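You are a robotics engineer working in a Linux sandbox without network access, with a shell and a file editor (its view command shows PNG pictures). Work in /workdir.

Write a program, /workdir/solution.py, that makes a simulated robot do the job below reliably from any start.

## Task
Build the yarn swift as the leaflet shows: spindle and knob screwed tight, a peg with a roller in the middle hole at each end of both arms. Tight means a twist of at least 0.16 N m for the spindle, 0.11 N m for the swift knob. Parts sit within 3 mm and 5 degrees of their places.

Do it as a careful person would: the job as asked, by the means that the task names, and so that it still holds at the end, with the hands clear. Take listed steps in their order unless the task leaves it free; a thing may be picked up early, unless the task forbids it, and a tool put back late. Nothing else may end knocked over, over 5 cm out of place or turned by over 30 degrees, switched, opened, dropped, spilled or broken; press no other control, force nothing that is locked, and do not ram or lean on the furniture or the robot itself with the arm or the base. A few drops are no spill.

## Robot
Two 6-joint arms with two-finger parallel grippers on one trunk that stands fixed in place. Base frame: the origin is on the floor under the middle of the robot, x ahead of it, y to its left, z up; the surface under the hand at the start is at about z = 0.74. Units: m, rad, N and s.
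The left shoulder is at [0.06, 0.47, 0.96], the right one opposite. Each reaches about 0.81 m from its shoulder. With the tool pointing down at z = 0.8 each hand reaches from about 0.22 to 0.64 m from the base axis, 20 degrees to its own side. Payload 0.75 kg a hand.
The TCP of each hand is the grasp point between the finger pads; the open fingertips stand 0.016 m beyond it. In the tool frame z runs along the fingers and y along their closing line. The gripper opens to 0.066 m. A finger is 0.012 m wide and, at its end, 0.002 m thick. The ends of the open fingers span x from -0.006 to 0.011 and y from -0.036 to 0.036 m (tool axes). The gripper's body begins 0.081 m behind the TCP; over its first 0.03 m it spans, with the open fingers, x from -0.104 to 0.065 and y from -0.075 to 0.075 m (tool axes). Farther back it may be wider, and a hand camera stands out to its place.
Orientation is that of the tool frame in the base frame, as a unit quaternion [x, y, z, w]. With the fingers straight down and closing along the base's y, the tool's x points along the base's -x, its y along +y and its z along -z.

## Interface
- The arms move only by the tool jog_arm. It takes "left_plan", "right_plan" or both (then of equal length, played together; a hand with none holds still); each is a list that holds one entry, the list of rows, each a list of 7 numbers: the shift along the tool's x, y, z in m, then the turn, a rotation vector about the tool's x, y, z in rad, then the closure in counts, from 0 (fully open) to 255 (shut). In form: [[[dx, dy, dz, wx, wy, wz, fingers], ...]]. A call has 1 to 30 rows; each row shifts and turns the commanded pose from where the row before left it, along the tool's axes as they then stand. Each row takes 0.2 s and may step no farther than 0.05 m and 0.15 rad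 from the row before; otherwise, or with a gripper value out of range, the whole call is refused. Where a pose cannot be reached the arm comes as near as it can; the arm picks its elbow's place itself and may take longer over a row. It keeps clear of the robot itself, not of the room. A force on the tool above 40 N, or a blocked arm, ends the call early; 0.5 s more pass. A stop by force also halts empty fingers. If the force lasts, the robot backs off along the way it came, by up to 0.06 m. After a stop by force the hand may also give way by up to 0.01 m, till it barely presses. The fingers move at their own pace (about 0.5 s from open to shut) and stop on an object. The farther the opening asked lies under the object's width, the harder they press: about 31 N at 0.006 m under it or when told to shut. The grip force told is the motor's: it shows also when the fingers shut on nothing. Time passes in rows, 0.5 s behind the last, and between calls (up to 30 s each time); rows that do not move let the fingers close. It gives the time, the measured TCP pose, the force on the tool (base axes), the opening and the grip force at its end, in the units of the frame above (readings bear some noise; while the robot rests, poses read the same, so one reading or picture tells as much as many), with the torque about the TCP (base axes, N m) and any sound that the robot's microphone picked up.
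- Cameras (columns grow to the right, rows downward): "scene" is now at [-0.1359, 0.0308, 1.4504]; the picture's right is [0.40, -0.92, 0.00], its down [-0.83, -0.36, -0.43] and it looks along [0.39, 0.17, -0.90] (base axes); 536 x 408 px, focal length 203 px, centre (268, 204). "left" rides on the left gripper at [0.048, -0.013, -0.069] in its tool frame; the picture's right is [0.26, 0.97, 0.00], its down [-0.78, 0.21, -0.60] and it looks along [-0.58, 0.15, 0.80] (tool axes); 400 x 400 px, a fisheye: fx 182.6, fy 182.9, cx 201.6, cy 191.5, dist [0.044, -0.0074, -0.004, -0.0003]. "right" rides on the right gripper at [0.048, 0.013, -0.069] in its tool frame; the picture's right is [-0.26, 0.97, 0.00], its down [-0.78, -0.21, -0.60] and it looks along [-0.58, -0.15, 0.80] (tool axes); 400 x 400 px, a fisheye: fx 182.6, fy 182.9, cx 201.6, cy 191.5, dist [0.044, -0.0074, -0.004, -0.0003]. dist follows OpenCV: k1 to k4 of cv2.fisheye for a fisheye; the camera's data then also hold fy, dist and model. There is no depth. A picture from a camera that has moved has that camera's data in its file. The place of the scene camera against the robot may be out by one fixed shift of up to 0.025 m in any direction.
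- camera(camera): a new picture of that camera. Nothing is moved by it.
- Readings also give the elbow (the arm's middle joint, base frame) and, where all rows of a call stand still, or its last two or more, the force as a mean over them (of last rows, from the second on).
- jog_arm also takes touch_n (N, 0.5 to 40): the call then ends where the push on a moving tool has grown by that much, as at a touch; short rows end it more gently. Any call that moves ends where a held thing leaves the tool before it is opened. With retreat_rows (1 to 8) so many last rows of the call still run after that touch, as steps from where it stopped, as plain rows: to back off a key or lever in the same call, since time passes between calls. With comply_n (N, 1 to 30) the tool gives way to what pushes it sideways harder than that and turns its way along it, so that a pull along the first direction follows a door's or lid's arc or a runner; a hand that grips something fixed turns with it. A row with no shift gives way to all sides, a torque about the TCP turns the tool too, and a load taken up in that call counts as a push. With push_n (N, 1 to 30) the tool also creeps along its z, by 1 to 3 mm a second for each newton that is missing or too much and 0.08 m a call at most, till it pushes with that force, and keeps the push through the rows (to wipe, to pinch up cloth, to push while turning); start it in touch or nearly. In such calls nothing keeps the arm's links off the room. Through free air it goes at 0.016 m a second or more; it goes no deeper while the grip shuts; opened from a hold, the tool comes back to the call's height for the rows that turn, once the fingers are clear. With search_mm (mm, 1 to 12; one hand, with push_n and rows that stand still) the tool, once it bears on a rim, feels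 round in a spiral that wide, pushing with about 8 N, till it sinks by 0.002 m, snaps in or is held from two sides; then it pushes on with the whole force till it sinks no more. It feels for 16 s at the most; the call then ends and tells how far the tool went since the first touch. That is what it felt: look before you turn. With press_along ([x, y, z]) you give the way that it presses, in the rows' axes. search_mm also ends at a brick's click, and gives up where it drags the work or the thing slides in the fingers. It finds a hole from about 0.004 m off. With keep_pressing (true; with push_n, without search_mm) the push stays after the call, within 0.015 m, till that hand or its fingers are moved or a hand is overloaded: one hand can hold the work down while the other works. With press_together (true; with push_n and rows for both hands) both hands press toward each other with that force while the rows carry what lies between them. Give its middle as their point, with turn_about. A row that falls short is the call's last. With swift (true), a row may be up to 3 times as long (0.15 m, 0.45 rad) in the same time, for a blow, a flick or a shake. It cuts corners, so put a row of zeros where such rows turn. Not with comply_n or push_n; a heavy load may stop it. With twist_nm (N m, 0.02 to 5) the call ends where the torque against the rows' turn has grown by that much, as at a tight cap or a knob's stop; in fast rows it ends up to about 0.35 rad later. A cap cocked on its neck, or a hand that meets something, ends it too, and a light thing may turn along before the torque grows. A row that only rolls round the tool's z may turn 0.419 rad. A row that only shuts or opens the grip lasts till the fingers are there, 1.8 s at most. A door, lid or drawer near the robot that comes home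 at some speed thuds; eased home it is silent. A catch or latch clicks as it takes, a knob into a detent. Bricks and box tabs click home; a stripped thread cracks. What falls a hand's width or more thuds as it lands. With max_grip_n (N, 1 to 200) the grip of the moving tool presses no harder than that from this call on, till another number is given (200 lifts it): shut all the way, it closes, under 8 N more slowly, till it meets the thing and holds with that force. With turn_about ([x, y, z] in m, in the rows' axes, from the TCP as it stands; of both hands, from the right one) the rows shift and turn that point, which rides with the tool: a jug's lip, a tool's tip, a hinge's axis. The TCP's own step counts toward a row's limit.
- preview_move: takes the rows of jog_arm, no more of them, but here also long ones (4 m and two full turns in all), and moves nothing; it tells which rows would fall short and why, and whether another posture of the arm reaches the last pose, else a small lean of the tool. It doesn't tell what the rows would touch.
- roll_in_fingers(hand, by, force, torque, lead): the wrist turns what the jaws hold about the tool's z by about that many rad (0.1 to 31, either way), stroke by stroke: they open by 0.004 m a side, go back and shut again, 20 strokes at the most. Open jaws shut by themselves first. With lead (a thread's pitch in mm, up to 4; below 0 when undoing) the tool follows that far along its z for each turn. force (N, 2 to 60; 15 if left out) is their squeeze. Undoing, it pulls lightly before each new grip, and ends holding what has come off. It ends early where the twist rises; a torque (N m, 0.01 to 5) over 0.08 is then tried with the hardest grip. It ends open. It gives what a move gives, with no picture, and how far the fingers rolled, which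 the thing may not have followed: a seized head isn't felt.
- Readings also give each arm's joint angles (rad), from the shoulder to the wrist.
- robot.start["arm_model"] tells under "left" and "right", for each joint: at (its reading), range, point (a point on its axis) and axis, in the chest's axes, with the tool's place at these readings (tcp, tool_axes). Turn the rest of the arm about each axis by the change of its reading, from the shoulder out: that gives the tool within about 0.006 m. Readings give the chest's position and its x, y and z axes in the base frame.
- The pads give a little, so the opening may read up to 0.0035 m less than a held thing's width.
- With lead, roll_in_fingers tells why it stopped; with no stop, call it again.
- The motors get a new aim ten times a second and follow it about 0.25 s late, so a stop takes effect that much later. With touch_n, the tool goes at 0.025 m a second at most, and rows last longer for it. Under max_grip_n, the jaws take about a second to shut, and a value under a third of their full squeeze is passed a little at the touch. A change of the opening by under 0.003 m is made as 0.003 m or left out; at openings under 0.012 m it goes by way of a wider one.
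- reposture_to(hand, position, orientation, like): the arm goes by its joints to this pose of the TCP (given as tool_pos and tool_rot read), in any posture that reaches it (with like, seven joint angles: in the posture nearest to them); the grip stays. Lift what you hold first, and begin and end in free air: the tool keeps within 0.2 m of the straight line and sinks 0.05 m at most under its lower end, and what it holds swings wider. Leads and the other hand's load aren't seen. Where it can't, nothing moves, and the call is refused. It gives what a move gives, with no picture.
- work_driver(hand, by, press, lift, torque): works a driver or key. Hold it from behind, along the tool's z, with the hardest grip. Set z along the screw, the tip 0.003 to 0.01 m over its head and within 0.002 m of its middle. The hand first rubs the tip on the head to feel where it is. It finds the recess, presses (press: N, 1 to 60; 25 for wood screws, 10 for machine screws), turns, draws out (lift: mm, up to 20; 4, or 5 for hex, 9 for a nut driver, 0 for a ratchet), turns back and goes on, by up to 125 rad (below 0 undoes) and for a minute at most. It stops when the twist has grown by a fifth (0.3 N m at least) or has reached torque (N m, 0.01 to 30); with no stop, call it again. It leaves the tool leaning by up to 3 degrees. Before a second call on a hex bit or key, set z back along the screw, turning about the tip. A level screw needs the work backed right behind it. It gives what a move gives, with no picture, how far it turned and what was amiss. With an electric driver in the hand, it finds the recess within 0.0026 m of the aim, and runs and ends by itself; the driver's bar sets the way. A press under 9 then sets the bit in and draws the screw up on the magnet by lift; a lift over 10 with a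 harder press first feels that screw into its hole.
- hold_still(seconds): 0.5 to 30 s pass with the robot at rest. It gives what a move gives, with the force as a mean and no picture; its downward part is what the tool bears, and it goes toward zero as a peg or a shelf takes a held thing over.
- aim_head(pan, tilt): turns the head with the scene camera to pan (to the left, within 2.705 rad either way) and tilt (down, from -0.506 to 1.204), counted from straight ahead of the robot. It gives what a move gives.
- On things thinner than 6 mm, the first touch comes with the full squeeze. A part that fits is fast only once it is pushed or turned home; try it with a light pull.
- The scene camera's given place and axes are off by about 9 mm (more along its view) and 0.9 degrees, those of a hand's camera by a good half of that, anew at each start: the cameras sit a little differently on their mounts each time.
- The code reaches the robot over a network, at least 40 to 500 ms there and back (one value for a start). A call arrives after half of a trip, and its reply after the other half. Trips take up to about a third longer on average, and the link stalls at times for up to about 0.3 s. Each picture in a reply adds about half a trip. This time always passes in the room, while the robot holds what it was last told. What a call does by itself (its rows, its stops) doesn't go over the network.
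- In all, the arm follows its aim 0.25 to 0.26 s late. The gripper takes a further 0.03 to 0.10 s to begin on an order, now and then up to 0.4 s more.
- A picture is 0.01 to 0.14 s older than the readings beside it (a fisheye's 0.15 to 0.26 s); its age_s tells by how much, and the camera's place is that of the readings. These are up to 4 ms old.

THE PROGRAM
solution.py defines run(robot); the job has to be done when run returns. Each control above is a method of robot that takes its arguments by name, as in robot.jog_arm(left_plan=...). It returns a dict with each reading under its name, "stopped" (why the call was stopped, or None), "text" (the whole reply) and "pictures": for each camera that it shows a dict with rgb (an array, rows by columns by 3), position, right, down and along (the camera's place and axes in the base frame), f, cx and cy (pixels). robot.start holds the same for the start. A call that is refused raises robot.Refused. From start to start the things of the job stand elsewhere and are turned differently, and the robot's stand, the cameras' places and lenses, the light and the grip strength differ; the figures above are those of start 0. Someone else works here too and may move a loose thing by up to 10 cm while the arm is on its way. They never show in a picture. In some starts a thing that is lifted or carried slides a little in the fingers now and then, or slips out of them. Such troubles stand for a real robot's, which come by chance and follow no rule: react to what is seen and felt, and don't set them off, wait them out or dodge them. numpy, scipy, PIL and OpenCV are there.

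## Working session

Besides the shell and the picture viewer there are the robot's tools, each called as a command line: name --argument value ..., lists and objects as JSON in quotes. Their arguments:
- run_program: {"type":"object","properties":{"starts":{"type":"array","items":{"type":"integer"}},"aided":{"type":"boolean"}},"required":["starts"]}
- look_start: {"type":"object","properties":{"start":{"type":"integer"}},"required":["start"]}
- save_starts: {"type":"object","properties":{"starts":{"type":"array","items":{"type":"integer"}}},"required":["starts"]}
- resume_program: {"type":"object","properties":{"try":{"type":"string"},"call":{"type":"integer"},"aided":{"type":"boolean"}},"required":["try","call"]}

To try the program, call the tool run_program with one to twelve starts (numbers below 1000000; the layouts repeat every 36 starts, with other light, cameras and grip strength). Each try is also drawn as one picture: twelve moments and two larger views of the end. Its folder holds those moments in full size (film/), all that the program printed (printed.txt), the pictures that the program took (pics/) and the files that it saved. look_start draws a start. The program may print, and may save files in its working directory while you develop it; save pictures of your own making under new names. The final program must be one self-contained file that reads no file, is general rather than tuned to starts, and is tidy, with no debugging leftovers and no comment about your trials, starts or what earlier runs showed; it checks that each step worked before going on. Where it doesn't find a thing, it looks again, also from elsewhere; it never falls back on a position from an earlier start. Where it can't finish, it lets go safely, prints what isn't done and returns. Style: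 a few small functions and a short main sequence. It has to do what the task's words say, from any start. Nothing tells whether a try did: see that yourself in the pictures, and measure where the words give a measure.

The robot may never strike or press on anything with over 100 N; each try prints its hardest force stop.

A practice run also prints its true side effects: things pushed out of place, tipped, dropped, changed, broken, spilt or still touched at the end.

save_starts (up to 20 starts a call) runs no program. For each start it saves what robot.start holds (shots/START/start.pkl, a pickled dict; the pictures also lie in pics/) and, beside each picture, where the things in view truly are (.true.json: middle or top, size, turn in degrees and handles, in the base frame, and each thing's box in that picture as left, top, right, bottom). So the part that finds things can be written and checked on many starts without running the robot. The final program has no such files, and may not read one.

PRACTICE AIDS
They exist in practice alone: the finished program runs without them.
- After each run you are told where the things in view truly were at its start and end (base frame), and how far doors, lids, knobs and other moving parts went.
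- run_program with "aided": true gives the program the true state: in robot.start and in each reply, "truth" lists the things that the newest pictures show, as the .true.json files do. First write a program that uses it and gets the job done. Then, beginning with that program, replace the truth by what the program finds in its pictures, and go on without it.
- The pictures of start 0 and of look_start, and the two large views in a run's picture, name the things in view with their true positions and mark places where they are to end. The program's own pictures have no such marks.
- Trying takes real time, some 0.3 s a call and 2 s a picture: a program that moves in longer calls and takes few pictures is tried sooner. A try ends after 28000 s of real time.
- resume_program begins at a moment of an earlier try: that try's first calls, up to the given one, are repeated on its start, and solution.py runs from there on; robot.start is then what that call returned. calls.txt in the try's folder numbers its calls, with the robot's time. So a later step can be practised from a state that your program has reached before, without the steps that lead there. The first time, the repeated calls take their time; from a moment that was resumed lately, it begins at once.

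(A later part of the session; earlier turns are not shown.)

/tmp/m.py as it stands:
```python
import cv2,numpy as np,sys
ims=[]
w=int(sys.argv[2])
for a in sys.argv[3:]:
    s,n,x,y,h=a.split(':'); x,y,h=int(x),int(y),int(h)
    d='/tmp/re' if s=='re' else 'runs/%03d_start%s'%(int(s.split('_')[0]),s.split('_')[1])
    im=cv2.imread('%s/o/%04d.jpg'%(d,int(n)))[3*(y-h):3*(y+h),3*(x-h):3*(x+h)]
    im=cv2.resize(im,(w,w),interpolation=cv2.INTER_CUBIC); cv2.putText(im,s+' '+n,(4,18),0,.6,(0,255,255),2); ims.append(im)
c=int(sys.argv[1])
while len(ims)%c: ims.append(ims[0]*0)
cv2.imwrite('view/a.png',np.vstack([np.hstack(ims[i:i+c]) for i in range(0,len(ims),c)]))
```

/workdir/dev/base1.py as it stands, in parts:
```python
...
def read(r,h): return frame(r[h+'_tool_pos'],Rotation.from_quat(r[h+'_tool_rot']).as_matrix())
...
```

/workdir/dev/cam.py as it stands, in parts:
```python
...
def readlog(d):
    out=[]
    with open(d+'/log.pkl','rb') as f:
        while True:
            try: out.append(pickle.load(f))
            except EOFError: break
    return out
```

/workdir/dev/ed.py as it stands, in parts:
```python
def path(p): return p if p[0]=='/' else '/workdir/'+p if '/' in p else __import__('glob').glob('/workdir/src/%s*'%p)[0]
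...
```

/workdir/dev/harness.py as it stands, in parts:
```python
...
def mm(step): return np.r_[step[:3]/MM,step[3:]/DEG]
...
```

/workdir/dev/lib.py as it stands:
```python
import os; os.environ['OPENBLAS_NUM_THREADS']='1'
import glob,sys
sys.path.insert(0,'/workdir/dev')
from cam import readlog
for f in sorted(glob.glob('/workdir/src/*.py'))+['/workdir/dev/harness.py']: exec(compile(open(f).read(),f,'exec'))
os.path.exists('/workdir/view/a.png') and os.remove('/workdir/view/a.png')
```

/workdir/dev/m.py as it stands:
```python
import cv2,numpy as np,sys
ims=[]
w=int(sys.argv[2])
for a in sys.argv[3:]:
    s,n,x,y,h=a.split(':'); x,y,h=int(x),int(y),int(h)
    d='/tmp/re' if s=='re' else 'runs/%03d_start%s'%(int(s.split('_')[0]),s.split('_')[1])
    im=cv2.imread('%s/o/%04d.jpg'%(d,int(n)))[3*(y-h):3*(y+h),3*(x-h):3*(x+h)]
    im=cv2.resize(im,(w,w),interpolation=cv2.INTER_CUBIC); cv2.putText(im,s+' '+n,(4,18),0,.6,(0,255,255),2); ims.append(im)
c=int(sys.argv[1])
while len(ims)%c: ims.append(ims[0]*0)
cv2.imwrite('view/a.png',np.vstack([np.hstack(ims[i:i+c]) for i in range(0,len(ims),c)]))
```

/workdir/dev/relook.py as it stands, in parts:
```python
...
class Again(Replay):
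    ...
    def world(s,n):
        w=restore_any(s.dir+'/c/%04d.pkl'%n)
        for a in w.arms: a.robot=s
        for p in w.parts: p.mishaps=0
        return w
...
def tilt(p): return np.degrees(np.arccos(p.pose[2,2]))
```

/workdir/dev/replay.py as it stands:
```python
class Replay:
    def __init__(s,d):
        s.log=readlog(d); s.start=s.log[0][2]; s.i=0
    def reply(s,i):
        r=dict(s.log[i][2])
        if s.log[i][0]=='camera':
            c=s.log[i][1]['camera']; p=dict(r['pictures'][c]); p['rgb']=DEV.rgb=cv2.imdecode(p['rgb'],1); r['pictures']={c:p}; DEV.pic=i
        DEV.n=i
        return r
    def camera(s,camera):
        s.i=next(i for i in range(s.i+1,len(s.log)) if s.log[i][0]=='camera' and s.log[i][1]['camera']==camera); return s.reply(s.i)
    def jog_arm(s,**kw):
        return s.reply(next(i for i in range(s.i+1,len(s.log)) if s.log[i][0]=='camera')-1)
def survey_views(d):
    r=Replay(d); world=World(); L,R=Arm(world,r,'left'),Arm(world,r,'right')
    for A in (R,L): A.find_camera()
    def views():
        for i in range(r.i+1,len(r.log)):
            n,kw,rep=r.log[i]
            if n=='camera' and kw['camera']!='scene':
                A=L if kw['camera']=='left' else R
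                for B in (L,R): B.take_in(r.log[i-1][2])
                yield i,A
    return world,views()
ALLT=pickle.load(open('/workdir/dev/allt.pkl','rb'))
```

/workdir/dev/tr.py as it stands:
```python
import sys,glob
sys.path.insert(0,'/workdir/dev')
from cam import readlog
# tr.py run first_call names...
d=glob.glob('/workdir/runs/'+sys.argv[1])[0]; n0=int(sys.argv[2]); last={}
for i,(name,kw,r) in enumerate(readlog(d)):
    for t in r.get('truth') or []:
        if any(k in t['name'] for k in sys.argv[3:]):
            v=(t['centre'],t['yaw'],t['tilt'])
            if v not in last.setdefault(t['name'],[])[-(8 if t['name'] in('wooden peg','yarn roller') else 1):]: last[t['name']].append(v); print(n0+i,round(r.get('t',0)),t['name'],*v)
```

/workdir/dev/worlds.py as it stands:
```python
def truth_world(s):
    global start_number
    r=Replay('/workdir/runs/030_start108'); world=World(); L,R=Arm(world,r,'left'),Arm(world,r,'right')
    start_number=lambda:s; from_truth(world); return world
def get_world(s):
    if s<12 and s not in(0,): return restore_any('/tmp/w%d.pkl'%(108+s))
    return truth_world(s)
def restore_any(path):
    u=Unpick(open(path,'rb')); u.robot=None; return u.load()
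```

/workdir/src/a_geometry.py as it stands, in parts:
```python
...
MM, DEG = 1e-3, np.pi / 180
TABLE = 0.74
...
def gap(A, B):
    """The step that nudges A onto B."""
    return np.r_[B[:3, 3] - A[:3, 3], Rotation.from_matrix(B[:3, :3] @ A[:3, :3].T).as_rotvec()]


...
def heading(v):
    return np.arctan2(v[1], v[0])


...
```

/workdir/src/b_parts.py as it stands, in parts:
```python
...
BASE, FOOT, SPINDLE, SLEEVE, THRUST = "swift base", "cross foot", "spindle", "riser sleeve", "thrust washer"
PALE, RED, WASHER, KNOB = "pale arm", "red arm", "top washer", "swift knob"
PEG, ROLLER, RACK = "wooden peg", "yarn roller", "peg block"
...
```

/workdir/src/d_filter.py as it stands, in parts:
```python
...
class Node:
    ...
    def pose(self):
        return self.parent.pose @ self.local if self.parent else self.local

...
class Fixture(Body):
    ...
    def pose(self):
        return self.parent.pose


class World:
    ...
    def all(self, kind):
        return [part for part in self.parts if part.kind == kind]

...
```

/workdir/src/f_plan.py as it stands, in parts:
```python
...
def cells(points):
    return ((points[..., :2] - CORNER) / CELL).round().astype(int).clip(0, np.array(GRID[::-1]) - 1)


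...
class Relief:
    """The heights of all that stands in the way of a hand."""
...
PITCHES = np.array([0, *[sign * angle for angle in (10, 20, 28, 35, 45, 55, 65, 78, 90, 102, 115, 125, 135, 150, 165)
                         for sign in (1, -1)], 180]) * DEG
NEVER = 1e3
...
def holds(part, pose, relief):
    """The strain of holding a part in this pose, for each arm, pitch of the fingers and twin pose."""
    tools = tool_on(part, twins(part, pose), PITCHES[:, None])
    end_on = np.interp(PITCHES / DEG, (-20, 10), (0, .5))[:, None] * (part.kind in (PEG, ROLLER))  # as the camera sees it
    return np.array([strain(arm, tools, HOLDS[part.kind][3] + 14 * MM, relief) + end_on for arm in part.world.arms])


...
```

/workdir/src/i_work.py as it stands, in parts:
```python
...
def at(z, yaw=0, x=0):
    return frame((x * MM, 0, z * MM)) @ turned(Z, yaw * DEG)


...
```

View /workdir/view/a.png

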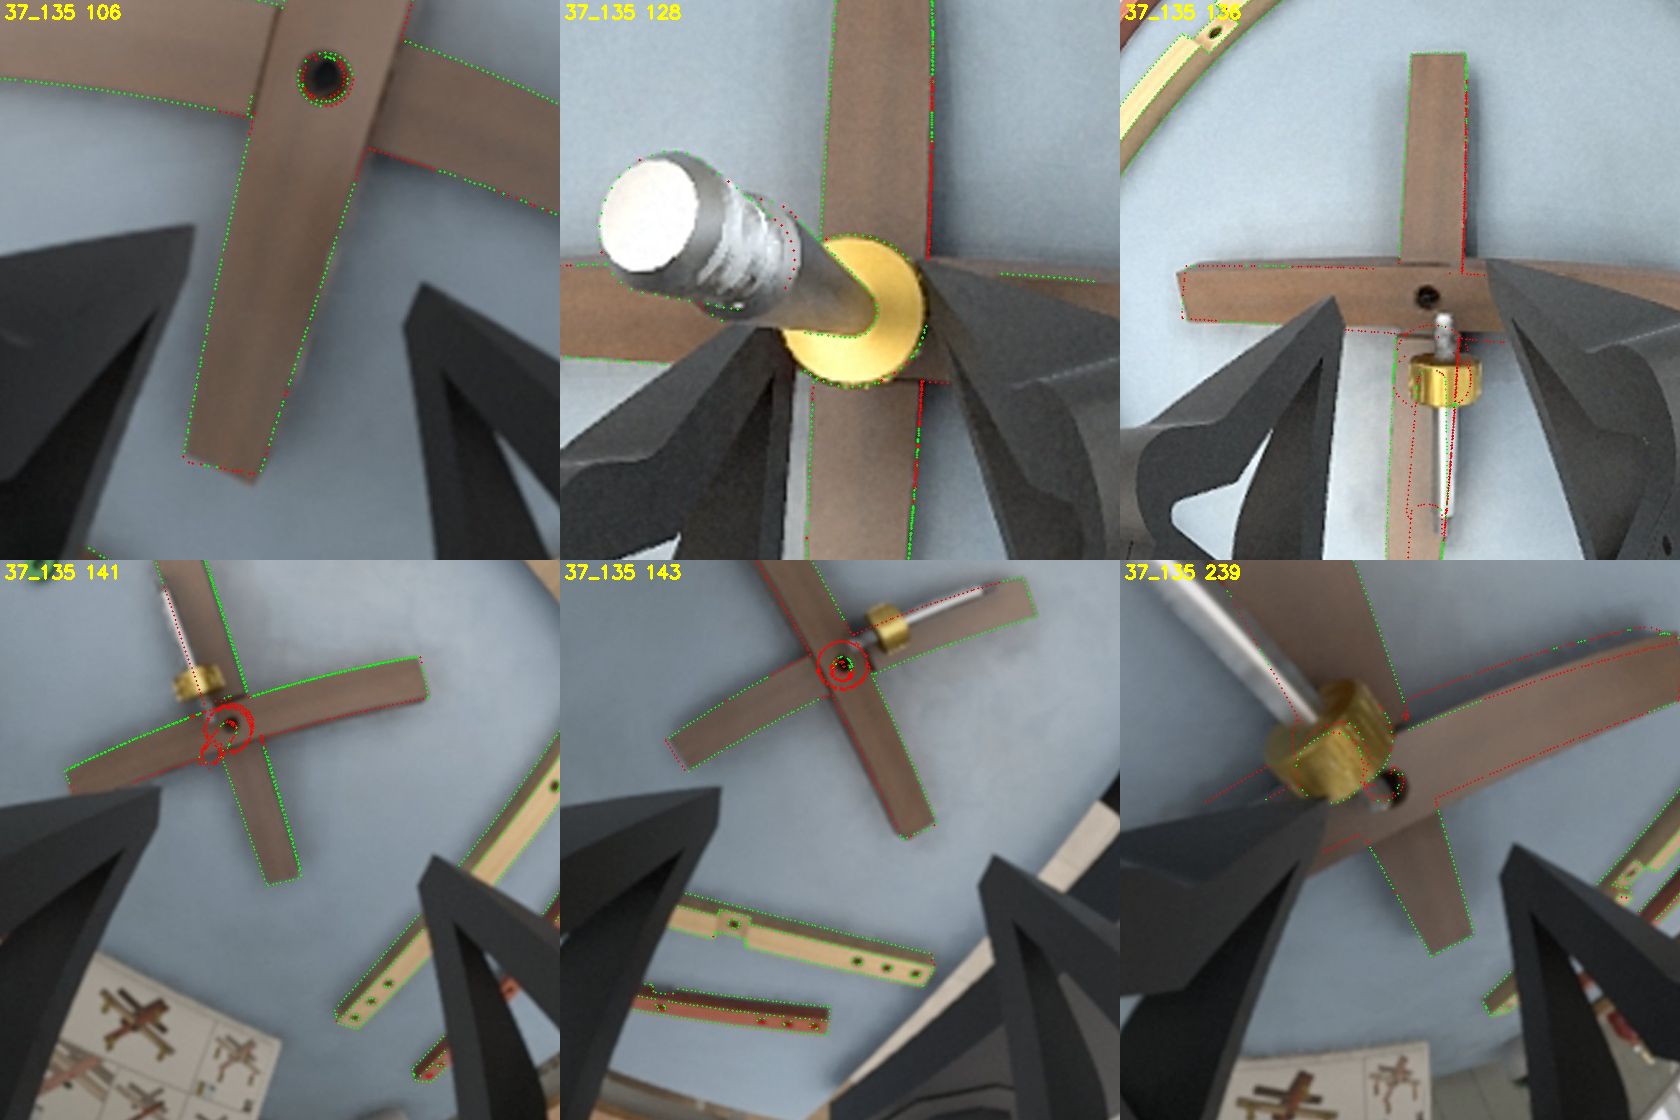

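```bash
cd /workdir && cat dev/sinks.py | head -20; for k in foot red pale; do echo "== $k"; python3 dev/sinks.py '037*' $k | cut -c1-260; done; echo; python3 dev/sinks.py '036*' foot | cut -c1-200
```

```text
import sys,glob,re
# sinks.py RUNGLOB kind
for d in sorted(glob.glob('/workdir/runs/'+sys.argv[1])):
    on=False; out=[]
    for l in open(d+'/log.txt'):
        if ' GRIP ' in l: on=sys.argv[2] in l; g=l.split()[-1]; out=[]
        if not on: continue
        m=re.search(r'sink (\d) (\S+) .*\[(.*)\]',l)
        if m: out.append(('~' if m[1]!='0' else '')+'%.0f'%float(m[2])+('(%.0f)'%float(m[3].split()[2]) if float(m[3].split()[2])>2.5 else ''))
        if 'RETRY' in l: out.append('RETRY')
        if 'SHIFTED' in l: out.append('sh')
        if ('PLACED' in l or 'TROUBLE' in l) and len(out)>2: print(d[-3:],l.split()[0][1:],g,*out,'=>',re.sub(r'\s+',' ',l[l.index('[',2):]) if 'PLACED' in l else 'TROUBLE'); out=[]
== foot
132 102 27.2 14 10(6) 7(9) sh => [-0.6 -4.3 16.8 -1.1 4.5 -0.2] 
132 144 28.9 sh 14 7(4) 4(12) sh => [ 2.4 6.5 24.1 1.3 -1.3 0.2] 
132 175 27.2 16 9(5) 7(9) => [-0.2 -0.1 1.2 0.2 0.6 0.3] 
133 122 27.2 17 8 -1 => [-0.1 -0. 0.7 0. 0.4 -0.2] 
134 141 27.2 17 8 8(9) => [-0.1 0.2 0.7 0.2 0.5 -0.3] 
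135 106 27.2 16 9(3) 7(8) => [ 0.4 -0.3 1.2 -0. -0.2 -0.1] 
136 189 27.3 14 7 -1 => [ 0. -0. 1.8 1.6 0.5 0.3] 
137 143 27.2 14 10(9) 8(13) => [-0.3 -0. 9.9 1.2 1.5 -0.2] 
137 174 30.2 20(4) 18(9) ~17(8) ~11 9(18) => [-0. 0.1 14.2 0.6 1.5 0.9] 
137 201 29.6 15 10(5) 10(16) => [-0.2 0.1 13.6 0.6 1.6 -0.4] 
137 230 29.2 15 9(4) 8(15) => [-0.2 -0. 13.9 0.8 1.3 -0.9] 
137 255 30.0 15 10(5) 9(13) => [-0.1 0.2 14.6 0.3 1.5 -0.9] 
137 282 30.2 16 9(4) 9(13) => [ 0.1 0.2 15.6 0.1 1.2 -1.1] 
137 311 29.8 16 10(4) 10(13) => [-0.5 0.3 13.1 0.9 1.5 -1.2] 
137 382 27.2 15 9(4) 0(5) => [-0.7 -0.6 1. 1.2 -0.1 -0.1] 
138 156 27.0 16 7 -1 => [-0.4 0.4 -0.2 0.2 0.4 -0.1] 
139 115 27.4 16 8 -0 => [-0.1 0.2 0.3 0.7 0.5 0.3] 
140 119 27.4 18(5) 9 -0 => [-0.2 -0. 1. 0.3 0.8 -0.1] 
141 161 27.0 sh 16 7(3) -1 => [-0.2 -0.3 0.3 0.6 -0.1 -0. ] 
143 153 27.0 16 9(8) 8(10) => [-2. 1.1 8.8 -1.6 -3. -0.1] 
143 182 27.0 18(3) 9 6(9) => [-0.2 0.4 0.2 0. 0.3 -0.1] 
== red
132 652 27.3 38 29 20 12 3 0 => [-0. 0.3 1.3 -0.1 0.8 0.3] 
133 657 27.2 36 27 18 10 1 => [ 0.2 0.3 1.9 -0.4 0.7 0.1] 
134 530 27.2 37 27 18(6) 10 2 0 => [ 0.6 0.2 0.4 -0.8 0.3 -0.1] 
136 683 27.5 38 30 23 14 7 0 => [-0.4 -0. 2.7 1.2 0.9 0.3] 
137 770 27.4 38 29 20 12 4 1 => [ 0.1 0.4 1.8 -0.2 0.9 0.2] 
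139 496 27.4 36 27 17 8 -2 => [-0.5 -0.4 1.8 1.2 2.1 0.1] 
140 519 27.4 39 30 21 13 5 1(4) => [-0.2 0.4 1. 0.6 3.5 -0.4] 
141 523 27.3 36 26 17 7 -1 => [ 0.1 -0.4 3.5 0.3 -1. 0.2] 
141 551 27.3 36 27 18 8 -1 => [-0.5 -0.5 2.5 0.2 -0.4 0.1] 
143 557 27.4 36 27 24(8) => [ 0.3 0.3 -2.3 1.4 3. -0. ] 
== pale
132 623 27.4 35 27 18 10 2 1 => [ 0.2 -0.3 1.2 0. -0.7 0.4] 
133 627 27.2 38 29 21 12 1 => [-0.2 -0.1 0.9 -0. -0.2 0.1] 
134 497 27.2 37 29(5) 28(7) => [-0.2 0.1 1.8 -0.1 -0.3 1.1] 
136 652 27.5 38 30 22 13 5 0 => [ 0.6 -0.3 2.4 -0.5 -2.2 0.4] 
137 731 27.4 35 26 18 9 2 2(4) => [-0.1 0.1 2. 0.1 -0.3 0.2] 
139 439 27.4 38 30 22 13 5 0 => [ 0.6 0.4 2.8 0.6 -2.4 0.1] 
139 466 27.4 37 29 26(9) => [ 0.7 0.5 2.3 0.4 -1.9 -0.2] 
140 470 27.4 37 29 20 12 4 0 => [-0.1 -0.5 0.9 -0.1 -0.8 0.3] 
141 492 27.3 39 31 22 13 5 -0(6) => [-0.4 0.2 1.5 1.1 1.4 -0. ] 
143 530 27.4 37 29 20 11 3 0(3) => [-0.3 -0.1 0.9 -0.2 -0.3 0.5] 

120 121 27.4 17 11(4) 4 1 => [-0.1 -0.3 0.7 0.7 0. 0. ] 
121 96 27.2 sh 13 5 -1(4) => [-0.3 -0. 0.4 0.2 0. -0. ] 
122 78 27.1 14 10(5) 8(9) ~8(8) ~-0 => [-0.5 -0.4 2.4 1.2 -1. -0.4] 
123 131 27.4 13 8(10) 6(19) ~6(13) ~6(11) ~5(11) RETRY 17(7) 16(12) ~8 6(13) ~6(10) ~6(7) RETRY 16 9 7(9) ~6(4) ~6(7) ~0 => [-0.9 -0.2 -0.8 0.1 -1. -0.4] 
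124 121 26.9 15 9(6) 7(12) ~-0 => [ 0.3 0.3 0.6 0.1 0.4 -0. ] 
125 133 27.1 15 7 0 => [-0.3 -0. 1. 0.2 0.6 -0.1] 
127 97 27.4 18(4) 9(3) 8(10) ~0 => [-0. 0.1 1.4 0.5 0.5 -0.2] 
128 130 27.0 12 3 0 => [-0.2 0.2 0.3 0.4 0.4 0.1] 
129 197 27.3 14 8(6) -1 => [-0.6 -0.1 0.6 0.8 -0.1 -0.1] 
130 123 27.3 13 4 -0(4) => [-0.2 -0. 0.5 0.3 0.4 -0. ] 
131 98 27.1 16 10 7(5) ~-0 => [ 0.1 0.2 -0.1 0.1 0.1 -0.1] 
```

```bash
cd /workdir && cat > dev/foot.py <<'EOF'
import sys,glob,numpy as np
sys.path.insert(0,'/workdir/dev')
from cam import readlog
for d in sorted(glob.glob('/workdir/runs/'+sys.argv[1])):
    T={}; out=[]; last=None
    for i,(name,kw,r) in enumerate(readlog(d)):
        if i>400: break
        for t in r.get('truth') or []: T[t['name']]=t
        if 'cross foot' in T and 'swift base' in T and name=='jog_arm':
            f,b=T['cross foot'],T['swift base']; v=(np.array(f['centre'])-b['centre'])*1000
            a=np.radians(b['yaw']); loc=(round(v[0]*np.cos(a)+v[1]*np.sin(a),1),round(-v[0]*np.sin(a)+v[1]*np.cos(a),1),round(v[2]))
            s='%d:(%g,%g,%g y%d t%d/%d)'%(i,*loc,(f['yaw']-b['yaw'])%180-90,f['tilt'],b['tilt'])
            if np.hypot(*v[:2])<15 and v[2]<20 and (last is None or s.split(':')[1]!=last.split(':')[1]):
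                out.append(s); last=s
                if v[2]<1: break
    print(d[-3:],*out[:int(sys.argv[2])])
EOF
grep -n "def readlog" -A12 dev/cam.py; python3 dev/foot.py '037*' 12; python3 dev/foot.py '036*' 6
```

```text
27:def readlog(d):
28-    out=[]
29-    with open(d+'/log.pkl','rb') as f:
30-        while True:
31-            try: out.append(pickle.load(f))
32-            except EOFError: break
33-    return out
132 96:(1,0.1,15 y0 t1/0) 97:(1,0.1,10 y0 t1/0) 98:(2,0.1,10 y-1 t5/3) 99:(1.9,1.1,10 y-1 t5/3) 100:(2,0.1,5 y0 t20/0) 112:(2,0.1,5 y0 t18/0) 127:(1,0.1,5 y0 t18/0) 138:(-5.1,0.6,17 y0 t7/0) 139:(-4,-0.3,11 y0 t7/0) 140:(-5,-0.3,10 y-1 t5/0) 142:(-5,-0.3,5 y0 t23/0) 154:(-5,-0.3,7 y0 t17/0)
133 115:(-2.1,0.7,18 y0 t0/0) 116:(-1.1,0.9,9 y0 t0/0) 117:(-1,-0.1,1 y0 t0/0) 118:(-1,-0.1,0 y0 t0/0)
134 135:(1.3,-0.4,18 y0 t1/0) 136:(0,0,10 y1 t1/0) 137:(0.5,-0.9,9 y1 t1/0) 138:(-0.4,-1.4,9 y1 t1/0) 139:(0,0,0 y0 t0/0)
135 100:(1.4,-0.2,17 y1 t0/0) 101:(2.2,0.3,10 y0 t1/1) 102:(1.9,-1.1,10 y0 t5/5) 103:(2.8,-0.5,10 y0 t5/2) 104:(2.2,0.3,5 y0 t21/0) 130:(2.2,0.3,5 y0 t20/0) 131:(1.4,-0.2,5 y0 t19/0) 132:(1.4,-0.3,5 y-1 t17/0) 134:(5.8,0.4,6 y1 t24/0) 240:(6.4,-0.4,6 y1 t24/0) 241:(5.6,-1,6 y1 t24/0) 242:(5.6,-1,5 y1 t24/0)
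136
137 137:(1.9,0.7,14 y1 t2/0) 138:(2.2,-0.3,11 y1 t2/1) 139:(1.3,-0.6,10 y0 t5/5) 141:(1.9,0.7,5 y0 t21/0) 153:(2.2,-0.3,5 y0 t17/0) 166:(2.2,-0.3,16 y0 t2/13) 167:(2.6,-1.2,14 y-1 t2/23) 169:(4.8,-1.5,16 y-1 t7/0) 170:(4.4,-0.5,14 y-1 t6/0) 172:(4.4,-0.5,13 y-1 t6/0) 173:(4.1,0.4,5 y1 t22/0) 184:(2.2,-0.3,5 y0 t20/1)
138 149:(-0,0,18 y0 t1/0) 150:(-0.2,-1.4,9 y0 t1/0) 151:(-0,0,1 y0 t1/0) 152:(-0,0,0 y0 t0/0)
139 108:(-1.9,1.1,18 y1 t1/0) 109:(-1,0.1,10 y1 t1/0) 110:(0,0,2 y0 t1/0) 111:(0,0,0 y0 t1/0)
140 112:(1,0.2,18 y0 t0/0) 113:(1,0.2,10 y0 t0/0) 114:(0.7,1.2,0 y0 t0/0)
141 154:(-0,0,18 y0 t2/0) 155:(-0,0,9 y0 t2/0) 156:(0.1,1.4,2 y0 t2/0) 157:(-0.7,0.7,0 y0 t2/0)
142
143 147:(0.4,1.3,16 y0 t1/0) 148:(0.4,3.6,10 y0 t1/1) 149:(0.4,3.6,6 y0 t5/27) 151:(0.4,3.6,9 y0 t4/0) 176:(1.8,-1.3,19 y0 t1/0) 177:(0.9,0.5,11 y0 t2/0) 178:(0,0,10 y0 t4/0) 179:(0,0,3 y0 t1/0) 180:(0,0,0 y0 t0/0)
120 113:(0.7,1.2,18 y0 t1/0) 114:(-0.2,1,16 y0 t5/0) 115:(-0,0,8 y0 t4/0) 116:(-0,0,3 y0 t2/0) 117:(-0,0,0 y0 t1/0)
121 89:(1,0.2,14 y0 t0/0) 90:(0,0,6 y0 t1/0) 91:(0,0,0 y0 t0/0)
122 69:(-0.7,1.9,14 y0 t1/0) 70:(0.3,2.2,6 y0 t0/17) 71:(-0.1,3.2,5 y0 t3/24) 72:(-0.3,0.9,11 y0 t5/0) 73:(-0.9,-0.3,0 y-1 t1/0)
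123 93:(-3.9,-0.9,14 y0 t0/0) 94:(-2.9,-0.7,10 y1 t1/0) 95:(-2.9,-0.7,11 y1 t5/0) 97:(-1.9,-0.4,11 y1 t5/0) 98:(-2,-0.4,11 y0 t5/0) 105:(-2.2,0.6,19 y0 t2/0)
124 113:(1.4,0.3,15 y0 t0/0) 114:(-0,0,9 y0 t0/0) 115:(-0.3,1.4,9 y0 t4/3) 116:(1.4,0.3,1 y0 t0/0) 117:(-0,0,0 y0 t0/0)
125 126:(-1,-0.1,16 y0 t0/0) 127:(0,0,7 y0 t0/0) 128:(1,0.1,0 y0 t0/0)
126
127 89:(-1.3,1.5,19 y0 t2/0) 90:(-0.6,0.8,12 y1 t5/0) 91:(-0.6,0.8,10 y1 t4/0) 92:(-0,0,0 y0 t0/0)
128 124:(-0.2,-4.2,13 y-1 t1/0) 125:(-0,0,3 y0 t0/0) 126:(-0,0,0 y0 t0/0)
129 190:(-0,0,15 y0 t0/0) 191:(-0.8,-0.6,9 y0 t1/1) 192:(-0,0,0 y0 t0/0)
130 116:(-0.6,-2.2,14 y0 t0/0) 117:(-0.2,1,4 y0 t0/0) 118:(-0,0,0 y0 t0/0)
131 90:(0.5,2.2,17 y0 t0/0) 91:(-0.7,2.9,10 y1 t1/0) 92:(0.1,4.1,9 y1 t3/0) 93:(-0,0,0 y-1 t0/0)
```

```bash
cd /workdir && cat dev/relook.py | head -30; ls dev | tr '\n' ' '; cat dev/ed.py
```

```text
exec(open('/workdir/dev/lib.py').read()); exec(open('/workdir/dev/replay.py').read()); exec(open('/workdir/dev/worlds.py').read())
os.makedirs('/tmp/re',exist_ok=True); os.chdir('/tmp/re')
def say(*a): pass
class Again(Replay):
    def __init__(s,name,first=0):
        s.dir=glob.glob('/workdir/runs/'+name)[0]; Replay.__init__(s,s.dir); s.log=[None]*first+s.log
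    def world(s,n):
        w=restore_any(s.dir+'/c/%04d.pkl'%n)
        for a in w.arms: a.robot=s
        for p in w.parts: p.mishaps=0
        return w
    def look(s,w,n):
        arm=w.arms[s.log[n][1]['camera']=='right']; k=n-1
        while s.log[k][0]=='camera': k-=1
        for a in w.arms: a.take_in(s.log[k][2])
        s.i=n-1; return arm,_look(arm)
    def truth(s,n,name):
        for k in range(n,0,-1):
            t=[t for t in s.log[k][2].get('truth') or [] if t['name']==name]
            if t: return t
def tilt(p): return np.degrees(np.arccos(p.pose[2,2]))
allt.pkl armfit.py armrows.pkl base0.py base1.py bias.py bias2.py both.sh bundle.pkl bundle.py cam.py colfit.py core0.py dry.py ed.py final.sh finder.py finger.py fitted.pkl fitted.txt foot.py harness.py held.py jfit.py joints.py k0.py l lg lib.py m.py maps.py mk.sh mont.py mounts.pkl ov.py parts0.py raw.py relook.py replay.py sinks.py sm.py stats.py tr.py w worlds.py x0.py def path(p): return p if p[0]=='/' else '/workdir/'+p if '/' in p else __import__('glob').glob('/workdir/src/%s*'%p)[0]
def sub(p,a,b,n=1):
    p=path(p); s=open(p).read(); assert s.count(a)==n,(s.count(a),a); open(p,'w').write(s.replace(a,b))
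def span(p,a,b,new):
    p=path(p); s=open(p).read(); i=s.index(a); j=s.index(b,i+1) if b else len(s); open(p,'w').write(s[:i]+new+s[j:])
```

```bash
cd /workdir && cat dev/lib.py dev/worlds.py | head -40; cat > dev/why.py <<'EOF'
exec(open('/workdir/dev/relook.py').read())
def show_map(relief,marks=(),name='/workdir/view/a.png'):
    H=relief.widened[0]; im=cv2.applyColorMap((np.sqrt((H-TABLE).clip(0,.3)/.3)*255).astype(np.uint8),cv2.COLORMAP_VIRIDIS)
    for p in marks: cv2.circle(im,tuple(cells(p).tolist()),1,(0,0,255),-1)
    im=np.ascontiguousarray(im[200:950,100:550].transpose(1,0,2)[::-1,::-1]); return im
def table(part,pose,relief,label=''):
    h=holds(part,pose,relief).min(2); o=np.argsort(PITCHES)
    for a in (0,1): print(label,'LR'[a],' '.join('%d:%.1f'%(round(PITCHES[k]/DEG),h[a,k]) for k in o if h[a,k]<NEVER))
EOF
cat > /tmp/a.py <<'EOF'
exec(open('/workdir/dev/why.py').read())
ims=[]
for run,n in (('037_start137',1154),('037_start143',883),('037_start141',880)):
    A=Again(run)
    n=max(int(f[-8:-4]) for f in glob.glob(A.dir+'/c/[0-9]*.pkl') if int(f[-8:-4])<=n); w=A.world(n)
    base=w.all(BASE)[0]
    for p in w.all(PEG):
        if p.parent is w.all(RACK)[0]:
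            r=Relief(w,but=[p]); table(p,p.pose,r,str((p.centre*1000).round()))
    table(p,base.pose@at(68,0,150),Relief(w,but=w.all(PEG)),'goal'); ims.append(show_map(r))
cv2.imwrite('/workdir/view/a.png',np.vstack(ims))
EOF
python3 /tmp/a.py
```

```text
import os; os.environ['OPENBLAS_NUM_THREADS']='1'
import glob,sys
sys.path.insert(0,'/workdir/dev')
from cam import readlog
for f in sorted(glob.glob('/workdir/src/*.py'))+['/workdir/dev/harness.py']: exec(compile(open(f).read(),f,'exec'))
os.path.exists('/workdir/view/a.png') and os.remove('/workdir/view/a.png')
def truth_world(s):
    global start_number
    r=Replay('/workdir/runs/030_start108'); world=World(); L,R=Arm(world,r,'left'),Arm(world,r,'right')
    start_number=lambda:s; from_truth(world); return world
def get_world(s):
    if s<12 and s not in(0,): return restore_any('/tmp/w%d.pkl'%(108+s))
    return truth_world(s)
def restore_any(path):
    u=Unpick(open(path,'rb')); u.robot=None; return u.load()
[611. -16. 786.] L 
[611. -16. 786.] R -135:4.9 -65:3.6 -55:2.5 -45:2.1 45:2.7 55:3.4 65:10.8 125:3.4 135:3.6
[616. -61. 787.] L 
[616. -61. 787.] R -150:5.2 -135:2.0 -65:3.3 -55:2.5 -45:1.6 -35:1.4 35:2.1 45:2.2 55:3.0 65:8.4 115:4.8 125:3.1 135:2.4 150:6.1
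goal L -65:2.7 -55:2.0 -45:1.3 -35:0.8 -28:0.5 -20:0.2 -10:0.2 0:0.3 10:0.6 20:0.8 28:1.0 35:1.3 45:1.8
goal R -65:2.7 -55:1.9 -45:1.3 -35:0.7 -28:0.5 -20:0.2 -10:0.9 10:1.3 20:0.9 28:1.1 35:1.3 45:1.8 55:2.4 65:3.1
[580.  12. 786.] L -65:3.9 -55:3.0 -45:2.5 -35:4.8 35:3.0 45:7.4 125:7.8 135:3.3
[580.  12. 786.] R -135:2.9 -55:2.4 -45:1.9 -35:2.0 35:4.4 45:2.5 55:3.2 125:3.2 135:3.3
[602.  51. 786.] L 
[602.  51. 786.] R -65:15.6
[559. -28. 786.] L -65:4.2 -55:2.3 -45:1.9 -35:2.3 35:2.5 45:7.1 125:7.8 135:2.6
[559. -28. 786.] R -150:1.3 -135:1.6 -65:3.1 -55:2.0 -45:1.3 -35:0.8 -28:0.9 28:1.6 35:1.6 45:1.9 55:2.7 65:8.1 115:4.5 125:2.8 135:2.0 150:1.6
goal L -165:0.1 -150:0.6 -135:1.9 -65:2.7 -55:2.0 -45:1.3 -35:0.8 -28:0.5 -20:0.2 -10:0.2 0:0.3 10:0.6 20:0.8 28:1.0 35:1.3 45:1.8 55:3.0 115:4.8 125:2.5 135:1.9 150:1.1 165:0.6 180:0.5
goal R -165:0.8 -150:0.7 -135:1.3 -125:2.5 -115:7.4 -65:2.7 -55:1.9 -45:1.3 -35:0.7 -28:0.5 -20:0.5 20:1.2 28:1.2 35:1.4 45:1.8 55:2.4 65:3.1 115:3.3 125:2.4 135:1.8 150:1.0 165:1.2
[571. -79. 787.] L 
[571. -79. 787.] R -165:10.0 -150:1.6 -135:3.1 -65:3.0 -55:2.0 -45:1.3 -35:0.8 -28:0.7 -20:1.0 20:1.6 28:1.3 35:1.4 45:1.8 55:3.3 65:8.8 115:6.7 125:3.0 135:1.9 150:1.7
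[ 569. -124.  787.] L 
[ 569. -124.  787.] R -165:0.8 -150:0.7 -135:1.3 -65:2.8 -55:1.9 -45:1.3 -35:0.8 -28:0.5 -20:0.4 -10:2.1 10:1.6 20:1.1 28:1.1 35:1.4 45:1.8 55:2.4 65:7.8 115:4.2 125:2.5 135:1.8 150:1.0 165:1.1
goal L -165:0.1 -150:0.6 -65:2.7 -55:2.0 -45:1.3 -35:0.8 -28:0.5 -20:0.2 -10:0.2 0:0.3 10:0.6 20:0.8 28:1.0 35:1.3 45:1.8 55:3.7 125:3.1 135:1.8 150:1.1 165:0.6 180:0.5
goal R -165:0.2 -150:0.6 -135:1.3 -125:2.5 -115:7.2 -65:2.7 -55:2.0 -45:1.3 -35:0.7 -28:0.5 -20:0.2 -10:0.3 0:1.4 10:0.8 20:0.8 28:1.1 35:1.3 45:1.8 55:2.4 65:3.1 115:3.2 125:2.5 135:1.8 150:1.0 165:0.6 180:1.2
```

View /workdir/view/a.png

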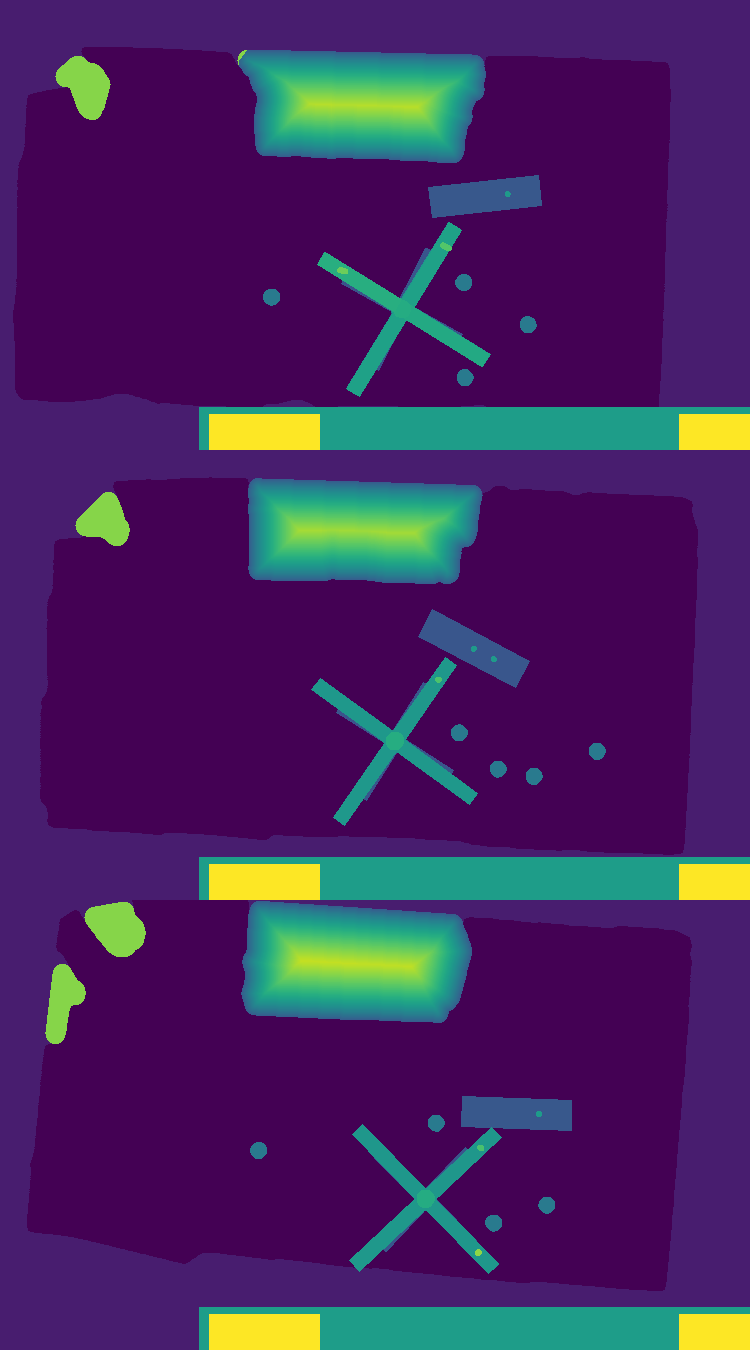

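```bash
cd /workdir && cat > /tmp/a.py <<'EOF'
exec(open('/workdir/dev/why.py').read())
A=Again('037_start137')
for n in sorted(int(f[-8:-4]) for f in glob.glob(A.dir+'/c/[0-9]*.pkl')):
    if 1020<n<1160:
        w=A.world(n); b,p,r=[w.all(k)[0] for k in (BASE,PALE,RED)]; print(n,mm(gap(np.eye(4),b.pose))[[0,1,5]],'pale',mm(gap(at(64,heading(p.local[:3,0])/DEG),p.local))[:5],round(heading(p.local[:3,0])/DEG),'red',mm(gap(at(0,90),r.local))[:3],round(tilt(r),1))
EOF
python3 /tmp/a.py | tail -14; dev/l 37 141 857 899 | cut -c1-170;  python3 dev/m.py 3 520 37_137:1139:200:160:150 37_137:1144:200:160:150 37_137:1151:200:160:150 37_141:882:200:160:90 37_141:886:200:160:90 37_141:898:200:160:130
```

```text
1110 [ 381.   194.8 -118.5] pale [ 0.1  0.5  0.6 -0.2  0.8] 87 red [-0.2  0.4  1.2] 1.4
1112 [ 381.2  195.1 -118.5] pale [ 0.3  0.3  0.5 -0.2  0.9] 87 red [-0.5  0.   1.1] 1.0
1114 [ 381.2  195.2 -118.6] pale [ 0.3  0.3  0.4 -0.1  0.9] 87 red [-0.5 -0.1  0.9] 0.5
1116 [ 381.1  195.4 -118.7] pale [ 0.3  0.2  0.4 -0.   1. ] 87 red [-0.6 -0.2  0.9] 0.4
1118 [ 381.2  195.4 -118.8] pale [0.3 0.2 0.4 0.  1. ] 87 red [-0.6 -0.3  0.8] 0.4
1120 [ 381.1  195.4 -118.7] pale [0.3 0.1 0.3 0.  1. ] 87 red [-0.6 -0.3  0.8] 0.4
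1133 [ 381.3  195.4 -118.8] pale [ 0.2  0.1  0.4 -0.   0.9] 87 red [-0.7 -0.4  0.8] 0.4
1134 [ 381.6  195.8 -119. ] pale [ 0.2  0.1  0.4 -0.1  0.8] 89 red [-0.7 -0.4  0.8] 0.3
1136 [ 381.6  195.8 -119. ] pale [ 0.2  0.1  0.4 -0.1  0.8] 89 red [-0.7 -0.4  0.8] 0.3
1138 [ 381.6  195.1 -118.7] pale [-0.1  0.2  0.5 -0.1  0.9] 89 red [-0.5 -0.5  0.8] 0.3
1143 [ 381.7  195.  -118.7] pale [-0.1  0.2  0.5 -0.2  1. ] 89 red [-0.5 -0.6  0.7] 0.3
1150 [ 381.1  195.2 -118.4] pale [ 1.8  0.3  9.7 -0.8  7.9] 180 red [-0.4 -0.6  0.7] 8.2
1154 [ 380.9  194.6 -118.9] pale [ 1.7  0.5  9.3 -2.2  7.8] 177 red [-0.5 -0.7  0.7] 8.1
1157 [ 380.9  194.6 -118.9] pale [ 1.7  0.5  9.3 -2.2  7.8] 177 red [-0.5 -0.7  0.7] 8.1
[866 1732] TURNED 89.41
[866 1732] route wooden peg 2.063 stop 0 right pitch -28.0
[874 1756] at grasp [-0.3 0.2 10.9]
[875 1758] at grasp [1.2 0.7 6.9]
[876 1759] at grasp [0.3 -0.8 0.1]
[877 1761] GRIP wooden peg 8.6
[881 1770] LINE UP [0.9 2.5 56. ] [0.5 -0.1 -0.1]
[883 1775] LINE UP [0.7 2.2 32.3] [0.5 -0. 0.3]
[885 1779] LINE UP [-0.2 0.4 20.7] [0.3 0.1 0. ]
[888 1788] press 2.0 16.273 [0.3 -0.8 4.7] [0, 4, ('woo', [0.291, 0.042, 0.854], 13)]
[889 1792] press 3.5 13.819 [-0.3 0.5 8.8] [0, 6, ('woo', [0.291, 0.042, 0.851], 13)]
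[890 1796] press 5.0 13.057 [-0.6 -0.8 11.1] [0, 6, ('woo', [0.289, 0.042, 0.85], 14)]
[891 1799] press 6.5 12.003 [-1. -0.2 13.4] [0, 6, ('woo', [0.289, 0.043, 0.85], 15)]
[892 1803] press 8.0 7.487 [-2.4 -1.8 12.6] [0, 6, ('woo', [0.286, 0.041, 0.849], 20)]
[893 1806] press 9.5 -11.983 [-4.9 -3.3 6.3] [0, 5, ('woo', [0.274, 0.029, 0.838], 51)]
[898 1814] TROUBLE the wooden peg is not where it was thought to be
[899 1818] MISSING ['wooden peg'][ WARN:0@0.022] global loadsave.cpp:275 findDecoder imread_('runs/037_start141/o/0882.jpg'): can't open/read file: check file path/integrity
Traceback (most recent call last):
  File "/workdir/dev/m.py", line 7, in <module>
    im=cv2.imread('%s/o/%04d.jpg'%(d,int(n)))[3*(y-h):3*(y+h),3*(x-h):3*(x+h)]
       ~~~~~~~~~~~~~~~~~~~~~~~~~~~~~~~~~~~~~~^^^^^^^^^^^^^^^^^^^^^^^^^^^^^^^^^
TypeError: 'NoneType' object is not subscriptable
```

View /workdir/view/a.png

```text
The path /workdir/view/a.png does not exist. Please provide a valid path.
```

```bash
cd /workdir && python3 dev/m.py 3 520 37_137:1139:200:160:150 37_137:1144:200:160:150 37_137:1151:200:160:150 37_141:881:200:160:100 37_141:885:200:160:100 37_141:898:200:160:130; python3 dev/tr.py 037_start137 0 pale | awk '$1>1100' | head -12;  python3 dev/tr.py 037_start141 0 pale red peg base | awk '$1>863 && $1<890' | grep -v "0.57\|0.50[0-9], 0.04" | head -30
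```

```text
1122 1745 pale arm [0.377, 0.2, 0.814] -29.0 0
1123 1748 pale arm [0.377, 0.201, 0.814] -29.0 1
1124 1751 pale arm [0.377, 0.201, 0.814] -28.0 2
1125 1754 pale arm [0.376, 0.201, 0.815] -28.0 3
1126 1757 pale arm [0.376, 0.2, 0.815] -28.0 4
1127 1760 pale arm [0.376, 0.2, 0.815] -28.0 6
1128 1764 pale arm [0.376, 0.2, 0.815] -27.0 6
1130 1769 pale arm [0.377, 0.201, 0.814] -28.0 0
1148 1808 pale arm [0.377, 0.201, 0.814] 60.0 0
1149 1809 pale arm [0.377, 0.201, 0.814] 61.0 0
880 1770 wooden peg [0.293, 0.045, 0.908] -104.0 7
881 0 wooden peg [0.294, 0.045, 0.907] -104.0 7
882 1775 wooden peg [0.293, 0.045, 0.884] -104.0 7
884 1779 wooden peg [0.294, 0.044, 0.872] -104.0 7
886 1782 pale arm [0.399, 0.151, 0.814] -45.0 0
886 1782 red arm [0.399, 0.15, 0.815] 45.0 2
886 1782 wooden peg [0.295, 0.044, 0.862] -105.0 6
887 1785 pale arm [0.399, 0.151, 0.815] -46.0 3
887 1785 red arm [0.399, 0.151, 0.815] 44.0 4
887 1785 wooden peg [0.292, 0.043, 0.856] -104.0 11
888 1788 pale arm [0.399, 0.15, 0.815] -45.0 4
888 1788 red arm [0.399, 0.151, 0.815] 45.0 5
888 1788 wooden peg [0.291, 0.042, 0.854] -104.0 13
889 1792 pale arm [0.399, 0.15, 0.815] -45.0 6
889 1792 red arm [0.399, 0.151, 0.815] 44.0 6
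889 1792 wooden peg [0.291, 0.042, 0.851] -103.0 13
```

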